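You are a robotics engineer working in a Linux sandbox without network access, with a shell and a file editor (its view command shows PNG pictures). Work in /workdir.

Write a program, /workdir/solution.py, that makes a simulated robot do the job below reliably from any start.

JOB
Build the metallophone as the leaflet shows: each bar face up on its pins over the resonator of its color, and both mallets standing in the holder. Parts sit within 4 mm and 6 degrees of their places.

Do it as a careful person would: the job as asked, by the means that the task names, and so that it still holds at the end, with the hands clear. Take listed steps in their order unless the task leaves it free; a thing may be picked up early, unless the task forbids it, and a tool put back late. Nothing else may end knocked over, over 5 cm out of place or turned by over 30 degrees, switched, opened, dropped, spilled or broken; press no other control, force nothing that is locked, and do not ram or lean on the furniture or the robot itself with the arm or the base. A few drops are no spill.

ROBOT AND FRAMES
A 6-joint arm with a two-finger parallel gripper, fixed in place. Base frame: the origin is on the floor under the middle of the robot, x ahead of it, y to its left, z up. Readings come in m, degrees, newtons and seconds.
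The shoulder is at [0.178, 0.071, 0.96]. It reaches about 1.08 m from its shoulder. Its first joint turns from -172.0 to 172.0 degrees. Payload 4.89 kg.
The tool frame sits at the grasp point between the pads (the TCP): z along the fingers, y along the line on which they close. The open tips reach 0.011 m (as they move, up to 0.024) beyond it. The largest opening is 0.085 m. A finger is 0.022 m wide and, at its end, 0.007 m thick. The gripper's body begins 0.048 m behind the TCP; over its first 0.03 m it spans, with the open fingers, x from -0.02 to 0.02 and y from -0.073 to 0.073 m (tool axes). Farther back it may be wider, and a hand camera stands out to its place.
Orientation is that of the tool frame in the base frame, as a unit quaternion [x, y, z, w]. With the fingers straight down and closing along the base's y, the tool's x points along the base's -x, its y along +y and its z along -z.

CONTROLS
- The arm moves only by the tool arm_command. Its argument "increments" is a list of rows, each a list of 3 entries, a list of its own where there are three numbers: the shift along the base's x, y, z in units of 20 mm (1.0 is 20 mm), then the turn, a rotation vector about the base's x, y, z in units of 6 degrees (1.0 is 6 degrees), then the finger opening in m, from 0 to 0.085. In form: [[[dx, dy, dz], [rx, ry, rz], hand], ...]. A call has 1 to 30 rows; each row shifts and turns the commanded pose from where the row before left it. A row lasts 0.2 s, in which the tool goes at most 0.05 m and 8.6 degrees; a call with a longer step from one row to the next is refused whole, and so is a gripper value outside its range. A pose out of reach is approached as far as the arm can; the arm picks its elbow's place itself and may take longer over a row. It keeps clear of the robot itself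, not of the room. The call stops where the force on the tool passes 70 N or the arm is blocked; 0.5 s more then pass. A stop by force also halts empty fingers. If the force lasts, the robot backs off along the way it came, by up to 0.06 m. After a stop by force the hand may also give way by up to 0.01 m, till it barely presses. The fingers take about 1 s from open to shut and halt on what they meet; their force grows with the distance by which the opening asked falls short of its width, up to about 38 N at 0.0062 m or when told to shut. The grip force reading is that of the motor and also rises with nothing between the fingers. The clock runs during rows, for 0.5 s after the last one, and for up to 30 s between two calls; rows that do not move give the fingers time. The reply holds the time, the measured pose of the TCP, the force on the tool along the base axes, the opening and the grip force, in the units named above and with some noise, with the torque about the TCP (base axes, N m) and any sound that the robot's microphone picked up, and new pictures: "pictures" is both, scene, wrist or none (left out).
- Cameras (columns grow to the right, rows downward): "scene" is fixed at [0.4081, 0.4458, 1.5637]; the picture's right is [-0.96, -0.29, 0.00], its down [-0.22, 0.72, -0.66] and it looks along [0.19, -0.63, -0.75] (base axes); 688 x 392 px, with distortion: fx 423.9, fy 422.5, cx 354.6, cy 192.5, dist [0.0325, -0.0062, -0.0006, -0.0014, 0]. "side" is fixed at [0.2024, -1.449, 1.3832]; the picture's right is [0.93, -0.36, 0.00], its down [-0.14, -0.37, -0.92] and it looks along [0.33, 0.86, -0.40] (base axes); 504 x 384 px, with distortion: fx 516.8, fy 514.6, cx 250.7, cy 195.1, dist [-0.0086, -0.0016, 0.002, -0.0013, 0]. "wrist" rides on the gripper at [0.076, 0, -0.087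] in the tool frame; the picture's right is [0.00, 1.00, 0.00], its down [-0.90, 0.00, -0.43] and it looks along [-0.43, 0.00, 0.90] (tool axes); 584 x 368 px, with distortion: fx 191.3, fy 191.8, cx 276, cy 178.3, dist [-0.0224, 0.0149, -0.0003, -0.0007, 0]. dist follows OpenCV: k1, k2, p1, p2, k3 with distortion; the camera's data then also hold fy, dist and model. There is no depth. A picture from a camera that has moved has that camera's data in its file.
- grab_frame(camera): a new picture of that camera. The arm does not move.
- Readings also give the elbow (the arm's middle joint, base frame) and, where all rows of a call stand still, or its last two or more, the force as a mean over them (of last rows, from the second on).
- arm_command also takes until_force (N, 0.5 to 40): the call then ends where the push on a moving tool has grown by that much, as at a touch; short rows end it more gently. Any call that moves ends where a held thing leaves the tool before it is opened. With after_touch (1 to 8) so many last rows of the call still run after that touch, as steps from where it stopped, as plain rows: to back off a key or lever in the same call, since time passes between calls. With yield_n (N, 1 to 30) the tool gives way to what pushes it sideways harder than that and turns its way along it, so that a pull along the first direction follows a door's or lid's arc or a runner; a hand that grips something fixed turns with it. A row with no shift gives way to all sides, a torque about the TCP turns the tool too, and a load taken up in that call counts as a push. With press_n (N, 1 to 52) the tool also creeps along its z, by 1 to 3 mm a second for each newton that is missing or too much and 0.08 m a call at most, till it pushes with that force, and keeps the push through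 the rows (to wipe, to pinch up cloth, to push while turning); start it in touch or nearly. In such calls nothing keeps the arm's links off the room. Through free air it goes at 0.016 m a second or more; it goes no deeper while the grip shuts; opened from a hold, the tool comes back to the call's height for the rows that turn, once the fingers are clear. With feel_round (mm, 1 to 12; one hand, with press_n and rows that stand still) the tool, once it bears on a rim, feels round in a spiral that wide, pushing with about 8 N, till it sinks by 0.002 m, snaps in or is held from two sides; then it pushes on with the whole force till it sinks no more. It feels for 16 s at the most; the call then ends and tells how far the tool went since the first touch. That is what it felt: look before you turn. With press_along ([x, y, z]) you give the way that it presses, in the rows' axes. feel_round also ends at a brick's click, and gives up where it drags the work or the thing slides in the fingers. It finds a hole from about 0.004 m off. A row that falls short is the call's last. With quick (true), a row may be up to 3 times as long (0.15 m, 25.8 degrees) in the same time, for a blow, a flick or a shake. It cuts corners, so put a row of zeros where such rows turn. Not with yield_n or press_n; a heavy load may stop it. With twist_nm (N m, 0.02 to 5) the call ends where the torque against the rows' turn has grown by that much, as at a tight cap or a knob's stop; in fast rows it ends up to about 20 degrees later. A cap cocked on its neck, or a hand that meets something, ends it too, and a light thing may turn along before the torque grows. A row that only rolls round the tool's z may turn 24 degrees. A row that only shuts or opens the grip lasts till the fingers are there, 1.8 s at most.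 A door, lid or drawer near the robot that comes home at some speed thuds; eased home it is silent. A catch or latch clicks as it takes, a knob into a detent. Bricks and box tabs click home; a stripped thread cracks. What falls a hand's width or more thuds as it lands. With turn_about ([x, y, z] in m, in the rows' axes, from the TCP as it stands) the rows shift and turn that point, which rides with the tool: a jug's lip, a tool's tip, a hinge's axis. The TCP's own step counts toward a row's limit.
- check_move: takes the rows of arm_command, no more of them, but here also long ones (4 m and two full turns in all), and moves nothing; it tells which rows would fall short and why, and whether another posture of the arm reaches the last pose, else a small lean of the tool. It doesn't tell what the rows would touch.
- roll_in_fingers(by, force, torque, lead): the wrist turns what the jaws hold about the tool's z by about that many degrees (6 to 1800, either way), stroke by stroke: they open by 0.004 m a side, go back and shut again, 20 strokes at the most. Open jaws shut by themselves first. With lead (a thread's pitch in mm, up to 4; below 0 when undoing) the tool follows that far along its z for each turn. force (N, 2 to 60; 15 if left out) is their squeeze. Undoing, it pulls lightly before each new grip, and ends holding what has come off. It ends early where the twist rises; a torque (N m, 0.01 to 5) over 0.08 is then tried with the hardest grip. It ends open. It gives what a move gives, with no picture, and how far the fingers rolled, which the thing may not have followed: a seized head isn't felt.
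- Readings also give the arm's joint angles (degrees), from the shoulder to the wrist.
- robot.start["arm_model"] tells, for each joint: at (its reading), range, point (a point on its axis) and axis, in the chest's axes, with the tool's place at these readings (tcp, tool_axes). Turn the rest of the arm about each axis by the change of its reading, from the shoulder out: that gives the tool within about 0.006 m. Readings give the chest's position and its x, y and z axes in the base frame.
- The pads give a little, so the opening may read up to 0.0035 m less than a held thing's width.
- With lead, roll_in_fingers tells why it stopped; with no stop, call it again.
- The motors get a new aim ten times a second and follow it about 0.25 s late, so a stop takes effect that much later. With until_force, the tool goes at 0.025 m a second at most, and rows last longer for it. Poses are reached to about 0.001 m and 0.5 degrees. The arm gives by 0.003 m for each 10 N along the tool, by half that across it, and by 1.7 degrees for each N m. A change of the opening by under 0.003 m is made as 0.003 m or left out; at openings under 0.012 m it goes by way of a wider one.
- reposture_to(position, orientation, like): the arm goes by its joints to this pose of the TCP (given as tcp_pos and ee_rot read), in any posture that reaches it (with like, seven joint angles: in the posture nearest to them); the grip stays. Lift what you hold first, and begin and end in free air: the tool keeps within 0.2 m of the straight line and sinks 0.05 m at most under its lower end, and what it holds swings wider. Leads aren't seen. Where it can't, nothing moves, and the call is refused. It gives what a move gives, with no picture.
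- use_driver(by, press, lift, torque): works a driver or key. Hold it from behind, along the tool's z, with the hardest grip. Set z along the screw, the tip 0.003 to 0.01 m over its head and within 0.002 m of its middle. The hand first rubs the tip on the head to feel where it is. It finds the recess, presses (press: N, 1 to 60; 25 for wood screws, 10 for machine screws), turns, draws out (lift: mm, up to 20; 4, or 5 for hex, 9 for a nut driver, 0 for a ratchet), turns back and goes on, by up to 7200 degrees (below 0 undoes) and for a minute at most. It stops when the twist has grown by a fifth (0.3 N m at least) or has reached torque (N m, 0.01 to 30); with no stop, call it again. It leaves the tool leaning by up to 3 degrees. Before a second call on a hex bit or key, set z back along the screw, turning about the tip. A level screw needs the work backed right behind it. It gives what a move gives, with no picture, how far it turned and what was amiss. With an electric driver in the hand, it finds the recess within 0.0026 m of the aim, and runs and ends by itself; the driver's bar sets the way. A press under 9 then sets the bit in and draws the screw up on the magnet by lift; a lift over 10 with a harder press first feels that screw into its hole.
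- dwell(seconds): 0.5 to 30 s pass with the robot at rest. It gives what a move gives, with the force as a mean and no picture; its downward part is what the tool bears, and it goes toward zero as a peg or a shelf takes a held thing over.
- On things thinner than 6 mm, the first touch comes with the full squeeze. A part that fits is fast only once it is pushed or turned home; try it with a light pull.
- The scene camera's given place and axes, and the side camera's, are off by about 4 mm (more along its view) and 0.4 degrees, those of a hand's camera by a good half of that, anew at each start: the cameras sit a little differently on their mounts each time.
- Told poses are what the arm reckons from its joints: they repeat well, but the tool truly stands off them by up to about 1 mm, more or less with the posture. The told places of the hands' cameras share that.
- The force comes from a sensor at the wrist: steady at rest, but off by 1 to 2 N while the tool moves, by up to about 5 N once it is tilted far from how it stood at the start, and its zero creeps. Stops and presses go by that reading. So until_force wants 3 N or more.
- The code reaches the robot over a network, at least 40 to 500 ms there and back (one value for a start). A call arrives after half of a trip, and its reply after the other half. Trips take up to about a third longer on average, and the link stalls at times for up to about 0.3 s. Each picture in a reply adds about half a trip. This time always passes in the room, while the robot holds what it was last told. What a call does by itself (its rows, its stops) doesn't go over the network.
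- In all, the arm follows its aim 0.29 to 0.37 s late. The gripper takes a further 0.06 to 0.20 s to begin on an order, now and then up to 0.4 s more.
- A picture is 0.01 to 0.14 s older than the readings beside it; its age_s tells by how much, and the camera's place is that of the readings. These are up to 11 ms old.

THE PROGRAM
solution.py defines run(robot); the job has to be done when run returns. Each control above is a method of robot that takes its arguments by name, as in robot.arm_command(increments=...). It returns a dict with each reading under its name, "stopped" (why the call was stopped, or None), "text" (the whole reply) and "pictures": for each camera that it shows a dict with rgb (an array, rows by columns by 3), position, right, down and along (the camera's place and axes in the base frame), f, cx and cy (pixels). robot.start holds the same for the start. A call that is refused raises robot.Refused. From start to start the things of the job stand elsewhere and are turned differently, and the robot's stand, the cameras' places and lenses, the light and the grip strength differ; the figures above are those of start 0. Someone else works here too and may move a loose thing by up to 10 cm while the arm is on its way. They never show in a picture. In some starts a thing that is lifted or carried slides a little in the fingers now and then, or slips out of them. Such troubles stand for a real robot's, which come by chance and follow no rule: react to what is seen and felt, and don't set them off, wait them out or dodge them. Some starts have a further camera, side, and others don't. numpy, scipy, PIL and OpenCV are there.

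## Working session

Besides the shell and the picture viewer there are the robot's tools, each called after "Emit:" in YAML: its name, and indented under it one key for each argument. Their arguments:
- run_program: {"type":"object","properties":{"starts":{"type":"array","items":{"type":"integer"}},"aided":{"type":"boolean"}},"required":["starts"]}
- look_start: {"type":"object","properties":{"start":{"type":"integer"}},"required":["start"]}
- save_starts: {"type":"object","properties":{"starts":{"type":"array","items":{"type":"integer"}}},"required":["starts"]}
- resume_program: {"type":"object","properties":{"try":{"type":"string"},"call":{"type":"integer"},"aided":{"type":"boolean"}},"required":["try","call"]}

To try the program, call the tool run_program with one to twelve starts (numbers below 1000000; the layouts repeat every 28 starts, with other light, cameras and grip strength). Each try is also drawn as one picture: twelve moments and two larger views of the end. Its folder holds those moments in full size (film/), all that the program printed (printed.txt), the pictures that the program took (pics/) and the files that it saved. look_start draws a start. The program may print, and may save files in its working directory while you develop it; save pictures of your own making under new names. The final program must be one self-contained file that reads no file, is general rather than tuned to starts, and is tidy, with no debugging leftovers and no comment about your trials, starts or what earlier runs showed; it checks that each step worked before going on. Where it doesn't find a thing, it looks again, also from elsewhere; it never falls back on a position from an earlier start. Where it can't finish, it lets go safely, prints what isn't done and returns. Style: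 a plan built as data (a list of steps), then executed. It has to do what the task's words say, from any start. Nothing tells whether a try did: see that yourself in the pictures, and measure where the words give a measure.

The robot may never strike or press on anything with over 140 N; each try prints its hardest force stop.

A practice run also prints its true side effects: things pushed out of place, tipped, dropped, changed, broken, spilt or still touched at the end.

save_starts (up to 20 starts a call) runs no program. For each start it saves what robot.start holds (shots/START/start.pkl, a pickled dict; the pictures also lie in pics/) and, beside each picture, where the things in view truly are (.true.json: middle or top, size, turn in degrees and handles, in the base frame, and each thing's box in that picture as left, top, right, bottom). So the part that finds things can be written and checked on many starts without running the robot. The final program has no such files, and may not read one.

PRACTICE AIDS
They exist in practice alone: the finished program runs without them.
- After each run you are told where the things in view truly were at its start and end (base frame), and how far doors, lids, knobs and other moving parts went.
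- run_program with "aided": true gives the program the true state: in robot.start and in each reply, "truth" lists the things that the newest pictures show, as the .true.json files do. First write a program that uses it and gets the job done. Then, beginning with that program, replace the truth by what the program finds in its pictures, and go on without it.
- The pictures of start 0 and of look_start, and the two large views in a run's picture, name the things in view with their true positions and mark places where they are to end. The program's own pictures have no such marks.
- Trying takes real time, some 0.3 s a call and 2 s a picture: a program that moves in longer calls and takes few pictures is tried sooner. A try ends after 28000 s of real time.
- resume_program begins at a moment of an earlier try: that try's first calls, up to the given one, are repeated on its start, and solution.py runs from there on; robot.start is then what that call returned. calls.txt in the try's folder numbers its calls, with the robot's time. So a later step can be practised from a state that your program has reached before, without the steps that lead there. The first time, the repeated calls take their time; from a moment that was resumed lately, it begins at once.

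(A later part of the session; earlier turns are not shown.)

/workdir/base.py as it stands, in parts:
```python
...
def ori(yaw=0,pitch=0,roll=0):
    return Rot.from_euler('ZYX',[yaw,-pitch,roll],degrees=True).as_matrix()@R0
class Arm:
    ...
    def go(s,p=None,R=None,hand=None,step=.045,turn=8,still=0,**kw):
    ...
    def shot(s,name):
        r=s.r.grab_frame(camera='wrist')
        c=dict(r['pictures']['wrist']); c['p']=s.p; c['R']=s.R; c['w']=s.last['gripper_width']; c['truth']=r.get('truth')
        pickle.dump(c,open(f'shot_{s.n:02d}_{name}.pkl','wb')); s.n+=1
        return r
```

View /workdir/v/a.png

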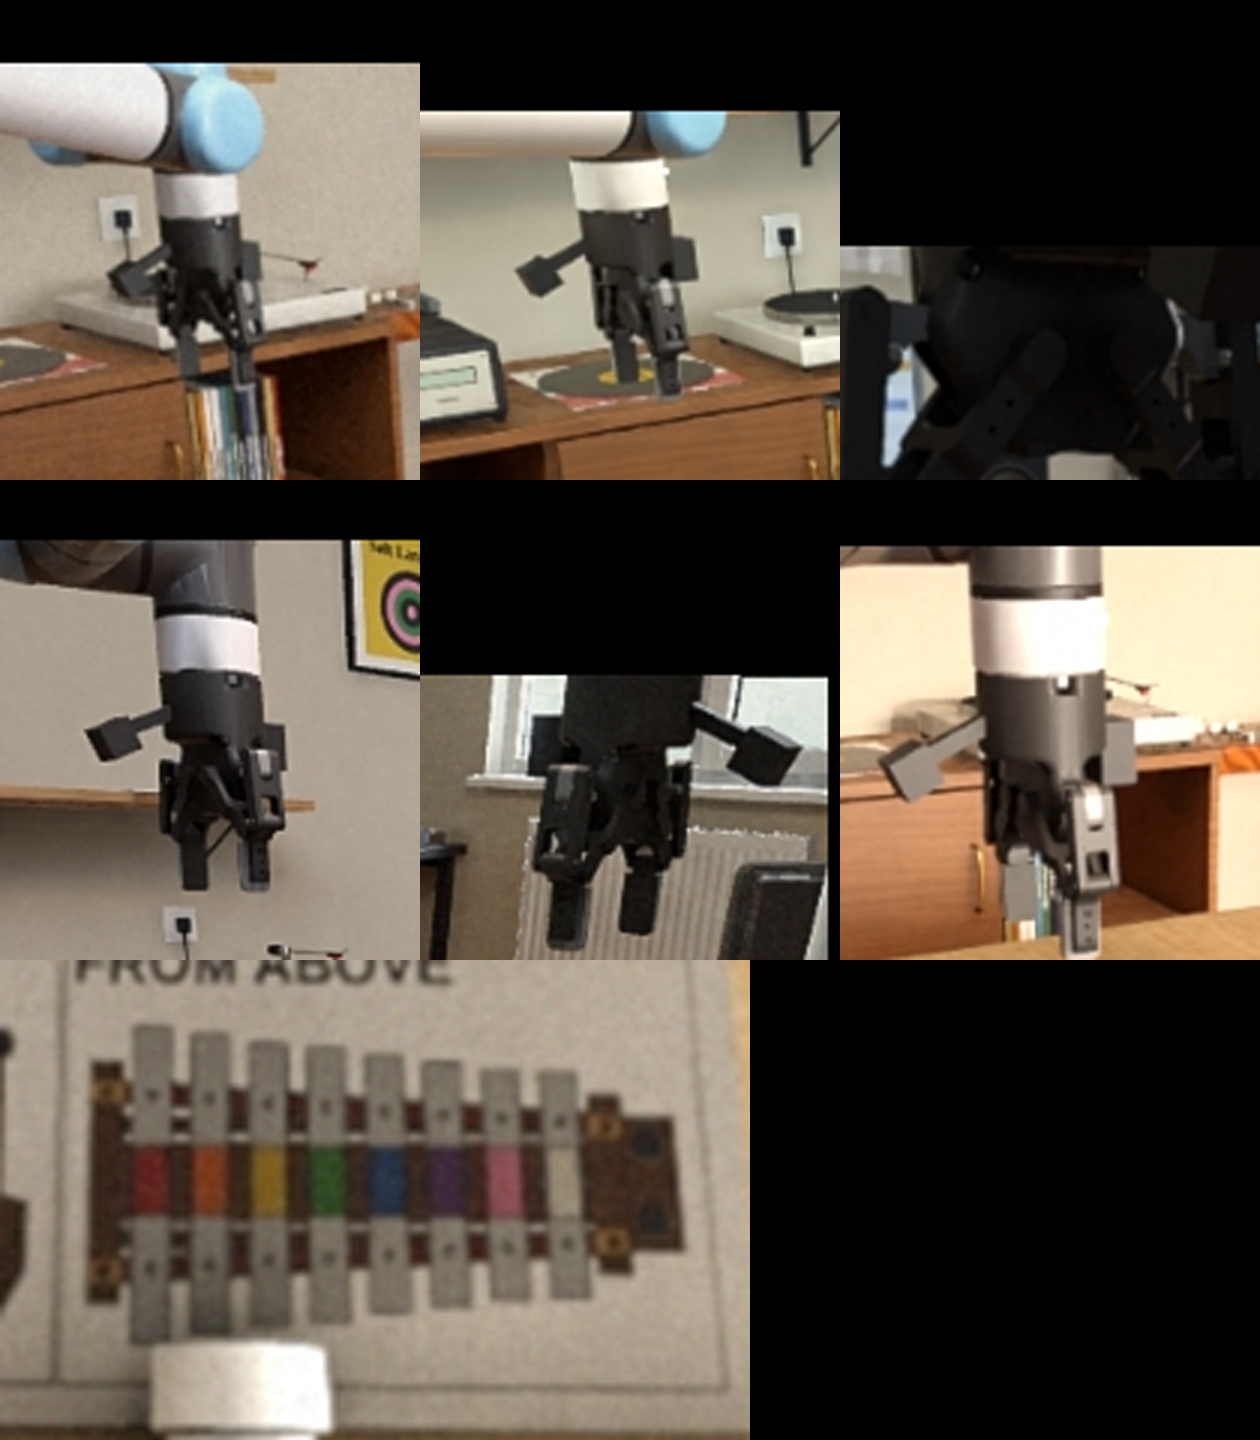

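```bash
cd /workdir
cat base.py - > solution.py <<'E'
def run(robot):
    a=Arm(robot)
    T={t['name']:t for t in robot.start['truth']}
    o=np.array(T['b tone bar']['centre'])-[.662,.06,.76]
    F=np.array([.75,-.25,.749])+o
    def view(name,p,yaw=0,pitch=0,hand=None):
        r=a.go(F+p,ori(yaw,pitch),hand=hand,still=1)
        return a.shot(name)
    view('over',[-.10,0,.36])
    view('nL',[-.15,.28,.19]); view('nM',[-.15,-.03,.19]); view('nR',[-.15,-.33,.19])
    view('fR',[-.04,-.30,.19],0,15); view('fM',[0,-.03,.19],0,15); view('fL',[0,.26,.19],0,10)
    view('c90',[0,.10,.13],90); view('c90b',[0,-.12,.13],90); view('c0',[.05,0,.13],0);  view('cm90',[0,-.10,.13],-90); view('cm90b',[0,.12,.13],-90)
    if abs(o[1]-.15)>.01: return
    a.go(F+[-.12,0,.13],ori(),still=1)
    def rel(d,w=(0,0,0),n=1,still=1,pic=False):
        p,R=a.p,a.R
        rows=[[(np.array(d)/20/n).tolist(),(np.array(w)/6/n).tolist(),.085]]*n+[[[0,0,0],[0,0,0],.085]]*still
        a.last=robot.arm_command(increments=rows,**({'pictures':'wrist'} if pic else {}))
        print(d,w,n,still,'->',np.round((a.p-p)*1000,1),np.round(Rot.from_matrix(a.R@R.T).as_rotvec(degrees=True),2),'abs',np.round((a.p-F)*1000,1),np.round(Rot.from_matrix(a.R@ori().T).as_rotvec(degrees=True),2),a.last['ft_force'],a.last['time_s'])
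        if pic:
            c=a.last['pictures']['wrist']; print('   cam',c['position'],c['right'],c['along'])
    for i in range(3): rel([0,0,0],pic=True)
    for i in range(3): rel([0,0,0])
    for i in range(4): rel([.2,0,0])
    for i in range(3): rel([-.5,0,0])
    for i in range(3): rel([0,.5,0],still=4)
    for i in range(3): rel([0,0,0],[0,0,.2])
    for i in range(2): rel([0,0,-5],n=4); rel([0,0,5],n=4)
    for i in range(2): rel([30,0,0],n=2); rel([-30,0,0],n=2)
    for i in range(2):
        p=a.p; a.last=robot.dwell(seconds=1); print('dwell',np.round((a.p-p)*1000,1),a.last['ee_rot'],a.last['ft_force'])
E
```

```text
(no output)
```

Emit:
run_program:
  starts: [3,17]
  aided: true

```text
start 3: the program ran to its end; ended at 69 s after 54 calls; force stops 0; side effects: none; picture: runs/005_start3/film.png
truly, at the start (base frame, m): pin rail middle [0.66, -0.12, 0.765], turned -90.0 degrees; pin rail middle [0.715, -0.12, 0.765], turned -90.0 degrees; low c tone bar middle [0.818, 0.21, 0.76], turned -90.0 degrees; red resonator middle [0.828, -0.416, 0.788], turned -90.0 degrees; d tone bar middle [0.65, 0.21, 0.76], turned -90.0 degrees; orange resonator middle [0.768, -0.476, 0.784], turned -90.0 degrees; e tone bar middle [0.93, 0.21, 0.76], turned -90.0 degrees; yellow resonator middle [0.828, -0.536, 0.78], turned -90.0 degrees; f tone bar middle [0.706, 0.21, 0.76], turned -90.0 degrees; green resonator middle [0.768, -0.356, 0.778], turned -90.0 degrees; g tone bar middle [0.65, -0.45, 0.76], turned -90.0 degrees; blue resonator middle [0.768, -0.536, 0.775], turned -90.0 degrees; a tone bar middle [0.874, 0.21, 0.76], turned -90.0 degrees; purple resonator middle [0.828, -0.476, 0.772], turned -90.0 degrees; b tone bar middle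 [0.762, 0.21, 0.76], turned -90.0 degrees; pink resonator middle [0.768, -0.416, 0.769], turned -90.0 degrees
truly, at the end (base frame, m): pin rail middle [0.66, -0.12, 0.765], turned -90.0 degrees; pin rail middle [0.715, -0.12, 0.765], turned -90.0 degrees; low c tone bar middle [0.818, 0.21, 0.76], turned -90.0 degrees; red resonator middle [0.828, -0.416, 0.788], turned -90.0 degrees; d tone bar middle [0.65, 0.21, 0.76], turned -90.0 degrees; orange resonator middle [0.768, -0.476, 0.784], turned -90.0 degrees; e tone bar middle [0.93, 0.21, 0.76], turned -90.0 degrees; yellow resonator middle [0.828, -0.536, 0.78], turned -90.0 degrees; f tone bar middle [0.706, 0.21, 0.76], turned -90.0 degrees; green resonator middle [0.768, -0.356, 0.778], turned -90.0 degrees; g tone bar middle [0.65, -0.45, 0.76], turned -90.0 degrees; blue resonator middle [0.768, -0.536, 0.775], turned -90.0 degrees; a tone bar middle [0.874, 0.21, 0.76], turned -90.0 degrees; purple resonator middle [0.828, -0.476, 0.772], turned -90.0 degrees; b tone bar middle [0.762, 0.21, 0.76], turned -90.0 degrees; pink resonator middle [0.768, -0.416, 0.769], turned -90.0 degrees
] [0.3, 0.2, -0.1] 41.2
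[0.2, 0, 0] (0, 0, 0) 1 1 -> [0. 0. 0.] [0. 0. 0.] abs [-1.197e+02  1.000e-01  1.305e+02] [ 0.    0.   -0.23] [0.2, 0.4, -0.3] 42.2
[0.2, 0, 0] (0, 0, 0) 1 1 -> [0. 0. 0.] [0. 0. 0.] abs [-1.197e+02  1.000e-01  1.305e+02] [ 0.    0.   -0.23] [0.4, 0.2, 0.0] 43.3
[-0.5, 0, 0] (0, 0, 0) 1 1 -> [0. 0. 0.] [0. 0. 0.] abs [-1.197e+02  1.000e-01  1.305e+02] [ 0.    0.   -0.23] [0.1, 0.1, 0.3] 44.3
[-0.5, 0, 0] (0, 0, 0) 1 1 -> [0. 0. 0.] [0. 0. 0.] abs [-1.197e+02  1.000e-01  1.305e+02] [ 0.    0.   -0.23] [0.4, 0.2, -0.1] 45.4
[-0.5, 0, 0] (0, 0, 0) 1 1 -> [-1.1  0.4 -0.2] [0. 0. 0.] abs [-120.8    0.5  130.3] [ 0.    0.   -0.23] [0.0, 0.2, -0.3] 46.4
[0, 0.5, 0] (0, 0, 0) 1 4 -> [0. 0. 0.] [0. 0. 0.] abs [-120.8    0.5  130.3] [ 0.    0.   -0.23] [0.1, 0.2, -0.2] 48.1
[0, 0.5, 0] (0, 0, 0) 1 4 -> [0. 0. 0.] [0. 0. 0.] abs [-120.8    0.5  130.3] [ 0.    0.   -0.23] [0.2, 0.3, -0.4] 49.7
[0, 0.5, 0] (0, 0, 0) 1 4 -> [0.9 1.  0. ] [0. 0. 0.] abs [-119.9    1.5  130.3] [ 0.    0.   -0.23] [0.3, -0.2, -0.1] 51.4
[0, 0, 0] [0, 0, 0.2] 1 1 -> [0. 0. 0.] [0. 0. 0.] abs [-119.9    1.5  130.3] [ 0.    0.   -0.23] [0.1, -0.1, -0.3] 52.4
[0, 0, 0] [0, 0, 0.2] 1 1 -> [-0.3  0.1 -0.1] [0.   0.   0.57] abs [-120.2    1.6  130.2] [0.   0.   0.34] [0.1, 0.0, -0.2] 53.5
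[0, 0, 0] [0, 0, 0.2] 1 1 -> [0. 0. 0.] [0. 0. 0.] abs [-120.2    1.6  130.2] [0.   0.   0.34] [-0.1, 0.1, 0.0] 54.5
[0, 0, -5] (0, 0, 0) 4 1 -> [-0.1 -0.1 -5.3] [0. 0. 0.] abs [-120.3    1.5  124.9] [0.   0.   0.34] [0.0, 0.3, 0.2] 56.2
[0, 0, 5] (0, 0, 0) 4 1 -> [0.  0.1 5.4] [0. 0. 0.] abs [-120.3    1.6  130.3] [0.   0.   0.34] [0.0, 0.1, 0.0] 57.8
[0, 0, -5] (0, 0, 0) 4 1 -> [-0.1  0.  -4.3] [0. 0. 0.] abs [-120.4    1.6  126. ] [0.   0.   0.34] [-0.1, -0.2, 0.3] 59.5
[0, 0, 5] (0, 0, 0) 4 1 -> [0.  0.  4.2] [0. 0. 0.] abs [-120.4    1.6  130.2] [0.   0.   0.34] [0.2, 0.2, -0.4] 61.2
[30, 0, 0] (0, 0, 0) 2 1 -> [29.6 -0.2 -0.7] [0. 0. 0.] abs [-90.8   1.4 129.5] [0.   0.   0.34] [-0.1, 0.0, -0.3] 62.4
[-30, 0, 0] (0, 0, 0) 2 1 -> [-29.4   0.3   0.1] [0. 0. 0.] abs [-120.2    1.7  129.6] [0.   0.   0.34] [0.1, 0.0, -0.3] 63.7
[30, 0, 0] (0, 0, 0) 2 1 -> [29.2 -0.3  0.4] [0. 0. 0.] abs [-91.    1.4 130. ] [0.   0.   0.34] [-0.3, 0.1, -0.1] 64.9
[-30, 0, 0] (0, 0, 0) 2 1 -> [-29.7  -0.5  -0.2] [0. 0. 0.] abs [-120.7    0.9  129.8] [0.   0.   0.34] [0.2, 0.4, -0.5] 66.2
dwell [0.  0.1 0. ] [-0.003, 1.0, 0.0, 0.0] [0.5, 0.3, -0.3]
dwell [0. 0. 0.] [-0.003, 1.0, 0.0, 0.0] [0.3, 0.4, -0.2]

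start 17: the program ran to its end; ended at 33 s after 24 calls; force stops 0; side effects: none; picture: runs/005_start17/film.png
truly, at the start (base frame, m): pin rail middle [0.596, -0.155, 0.748], turned 89.0 degrees; pin rail middle [0.715, -0.17, 0.765], turned -90.0 degrees; low c tone bar middle [0.818, 0.16, 0.76], turned -90.0 degrees; red resonator middle [0.828, -0.466, 0.788], turned -90.0 degrees; d tone bar middle [0.65, 0.16, 0.76], turned -90.0 degrees; orange resonator middle [0.659, -0.375, 0.784], turned -86.0 degrees; e tone bar middle [0.93, 0.16, 0.76], turned -90.0 degrees; yellow resonator middle [0.828, -0.586, 0.78], turned -90.0 degrees; f tone bar middle [0.706, 0.16, 0.76], turned -90.0 degrees; green resonator middle [0.768, -0.406, 0.778], turned -90.0 degrees; g tone bar middle [0.65, -0.5, 0.76], turned -90.0 degrees; blue resonator middle [0.777, -0.49, 0.775], turned 30.0 degrees; a tone bar middle [0.874, 0.16, 0.76], turned -90.0 degrees; purple resonator middle [0.829, -0.41, 0.772], turned 82.0 degrees; b tone bar middle [0.762, 0.16, 0.76], turned -90.0 degrees; pink resonator middle [0.669, -0.269, 0.769], turned -20.0 degrees
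truly, at the end (base frame, m): pin rail middle [0.596, -0.155, 0.748], turned 89.0 degrees; pin rail middle [0.715, -0.17, 0.765], turned -90.0 degrees; low c tone bar middle [0.818, 0.16, 0.76], turned -90.0 degrees; red resonator middle [0.828, -0.466, 0.788], turned -90.0 degrees; d tone bar middle [0.65, 0.16, 0.76], turned -90.0 degrees; orange resonator middle [0.659, -0.375, 0.784], turned -86.0 degrees; e tone bar middle [0.93, 0.16, 0.76], turned -90.0 degrees; yellow resonator middle [0.828, -0.586, 0.78], turned -90.0 degrees; f tone bar middle [0.706, 0.16, 0.76], turned -90.0 degrees; green resonator middle [0.768, -0.406, 0.778], turned -90.0 degrees; g tone bar middle [0.65, -0.5, 0.76], turned -90.0 degrees; blue resonator middle [0.777, -0.49, 0.775], turned 30.0 degrees; a tone bar middle [0.874, 0.16, 0.76], turned -90.0 degrees; purple resonator middle [0.829, -0.41, 0.772], turned 82.0 degrees; b tone bar middle [0.762, 0.16, 0.76], turned -90.0 degrees; pink resonator middle [0.669, -0.269, 0.769], turned -20.0 degrees
```

```bash
cd /workdir; ls -la --time-style=full-iso runs/*_start3/ runs/*_start17 | grep -E "runs|over|cm90b|printed"; cat runs/*_start3/printed.txt
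```

```text
runs/005_start17:
-rw-r--r-- 1 agent agent       0 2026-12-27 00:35:19.275540998 +0000 printed.txt
-rw-r--r-- 1 agent agent  647610 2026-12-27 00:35:24.839811188 +0000 shot_00_over.pkl
-rw-r--r-- 1 agent agent  647610 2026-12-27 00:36:24.123633141 +0000 shot_11_cm90b.pkl
runs/005_start3/:
-rw-r--r-- 1 agent agent    3790 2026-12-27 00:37:23.353021585 +0000 printed.txt
-rw-r--r-- 1 agent agent  647610 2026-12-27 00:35:25.148730779 +0000 shot_00_over.pkl
-rw-r--r-- 1 agent agent  647610 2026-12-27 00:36:22.074868636 +0000 shot_11_cm90b.pkl
[0, 0, 0] (0, 0, 0) 1 1 -> [ 0.2 -0.2 -0.2] [ 0.    0.   -0.11] abs [-1.197e+02  1.000e-01  1.304e+02] [ 0.    0.   -0.23] [0.2, 0.1, -0.2] 33.7
   cam [ 0.6535 -0.0988  0.9658] [4.3e-03 1.0e+00 2.0e-04] [ 0.4295 -0.0017 -0.9031]
[0, 0, 0] (0, 0, 0) 1 1 -> [0.  0.  0.1] [0. 0. 0.] abs [-1.197e+02  1.000e-01  1.305e+02] [ 0.    0.   -0.23] [0.2, 0.3, 0.0] 34.8
   cam [ 0.6535 -0.0988  0.9659] [4.3e-03 1.0e+00 3.0e-04] [ 0.4296 -0.0017 -0.903 ]
[0, 0, 0] (0, 0, 0) 1 1 -> [0. 0. 0.] [0. 0. 0.] abs [-1.197e+02  1.000e-01  1.305e+02] [ 0.    0.   -0.23] [0.1, 0.3, 0.0] 35.9
   cam [ 0.6535 -0.0988  0.9659] [4.3e-03 1.0e+00 2.0e-04] [ 0.4296 -0.0017 -0.9031]
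[0, 0, 0] (0, 0, 0) 1 1 -> [0. 0. 0.] [0. 0. 0.] abs [-1.197e+02  1.000e-01  1.305e+02] [ 0.    0.   -0.23] [0.2, 0.4, -0.2] 37.0
[0, 0, 0] (0, 0, 0) 1 1 -> [0. 0. 0.] [0. 0. 0.] abs [-1.197e+02  1.000e-01  1.305e+02] [ 0.    0.   -0.23] [0.3, 0.3, -0.2] 38.0
[0, 0, 0] (0, 0, 0) 1 1 -> [0. 0. 0.] [0. 0. 0.] abs [-1.197e+02  1.000e-01  1.305e+02] [ 0.    0.   -0.23] [0.3, 0.3, -0.1] 39.1
[0.2, 0, 0] (0, 0, 0) 1 1 -> [0. 0. 0.] [0. 0. 0.] abs [-1.197e+02  1.000e-01  1.305e+02] [ 0.    0.   -0.23] [0.2, 0.0, 0.0] 40.1
[0.2, 0, 0] (0, 0, 0) 1 1 -> [0. 0. 0.] [0. 0. 0.] abs [-1.197e+02  1.000e-01  1.305e+02] [ 0.    0.   -0.23] [0.3, 0.2, -0.1] 41.2
[0.2, 0, 0] (0, 0, 0) 1 1 -> [0. 0. 0.] [0. 0. 0.] abs [-1.197e+02  1.000e-01  1.305e+02] [ 0.    0.   -0.23] [0.2, 0.4, -0.3] 42.2
[0.2, 0, 0] (0, 0, 0) 1 1 -> [0. 0. 0.] [0. 0. 0.] abs [-1.197e+02  1.000e-01  1.305e+02] [ 0.    0.   -0.23] [0.4, 0.2, 0.0] 43.3
[-0.5, 0, 0] (0, 0, 0) 1 1 -> [0. 0. 0.] [0. 0. 0.] abs [-1.197e+02  1.000e-01  1.305e+02] [ 0.    0.   -0.23] [0.1, 0.1, 0.3] 44.3
[-0.5, 0, 0] (0, 0, 0) 1 1 -> [0. 0. 0.] [0. 0. 0.] abs [-1.197e+02  1.000e-01  1.305e+02] [ 0.    0.   -0.23] [0.4, 0.2, -0.1] 45.4
[-0.5, 0, 0] (0, 0, 0) 1 1 -> [-1.1  0.4 -0.2] [0. 0. 0.] abs [-120.8    0.5  130.3] [ 0.    0.   -0.23] [0.0, 0.2, -0.3] 46.4
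[0, 0.5, 0] (0, 0, 0) 1 4 -> [0. 0. 0.] [0. 0. 0.] abs [-120.8    0.5  130.3] [ 0.    0.   -0.23] [0.1, 0.2, -0.2] 48.1
[0, 0.5, 0] (0, 0, 0) 1 4 -> [0. 0. 0.] [0. 0. 0.] abs [-120.8    0.5  130.3] [ 0.    0.   -0.23] [0.2, 0.3, -0.4] 49.7
[0, 0.5, 0] (0, 0, 0) 1 4 -> [0.9 1.  0. ] [0. 0. 0.] abs [-119.9    1.5  130.3] [ 0.    0.   -0.23] [0.3, -0.2, -0.1] 51.4
[0, 0, 0] [0, 0, 0.2] 1 1 -> [0. 0. 0.] [0. 0. 0.] abs [-119.9    1.5  130.3] [ 0.    0.   -0.23] [0.1, -0.1, -0.3] 52.4
[0, 0, 0] [0, 0, 0.2] 1 1 -> [-0.3  0.1 -0.1] [0.   0.   0.57] abs [-120.2    1.6  130.2] [0.   0.   0.34] [0.1, 0.0, -0.2] 53.5
[0, 0, 0] [0, 0, 0.2] 1 1 -> [0. 0. 0.] [0. 0. 0.] abs [-120.2    1.6  130.2] [0.   0.   0.34] [-0.1, 0.1, 0.0] 54.5
[0, 0, -5] (0, 0, 0) 4 1 -> [-0.1 -0.1 -5.3] [0. 0. 0.] abs [-120.3    1.5  124.9] [0.   0.   0.34] [0.0, 0.3, 0.2] 56.2
[0, 0, 5] (0, 0, 0) 4 1 -> [0.  0.1 5.4] [0. 0. 0.] abs [-120.3    1.6  130.3] [0.   0.   0.34] [0.0, 0.1, 0.0] 57.8
[0, 0, -5] (0, 0, 0) 4 1 -> [-0.1  0.  -4.3] [0. 0. 0.] abs [-120.4    1.6  126. ] [0.   0.   0.34] [-0.1, -0.2, 0.3] 59.5
[0, 0, 5] (0, 0, 0) 4 1 -> [0.  0.  4.2] [0. 0. 0.] abs [-120.4    1.6  130.2] [0.   0.   0.34] [0.2, 0.2, -0.4] 61.2
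[30, 0, 0] (0, 0, 0) 2 1 -> [29.6 -0.2 -0.7] [0. 0. 0.] abs [-90.8   1.4 129.5] [0.   0.   0.34] [-0.1, 0.0, -0.3] 62.4
[-30, 0, 0] (0, 0, 0) 2 1 -> [-29.4   0.3   0.1] [0. 0. 0.] abs [-120.2    1.7  129.6] [0.   0.   0.34] [0.1, 0.0, -0.3] 63.7
[30, 0, 0] (0, 0, 0) 2 1 -> [29.2 -0.3  0.4] [0. 0. 0.] abs [-91.    1.4 130. ] [0.   0.   0.34] [-0.3, 0.1, -0.1] 64.9
[-30, 0, 0] (0, 0, 0) 2 1 -> [-29.7  -0.5  -0.2] [0. 0. 0.] abs [-120.7    0.9  129.8] [0.   0.   0.34] [0.2, 0.4, -0.5] 66.2
dwell [0.  0.1 0. ] [-0.003, 1.0, 0.0, 0.0] [0.5, 0.3, -0.3]
dwell [0. 0. 0.] [-0.003, 1.0, 0.0, 0.0] [0.3, 0.4, -0.2]
```

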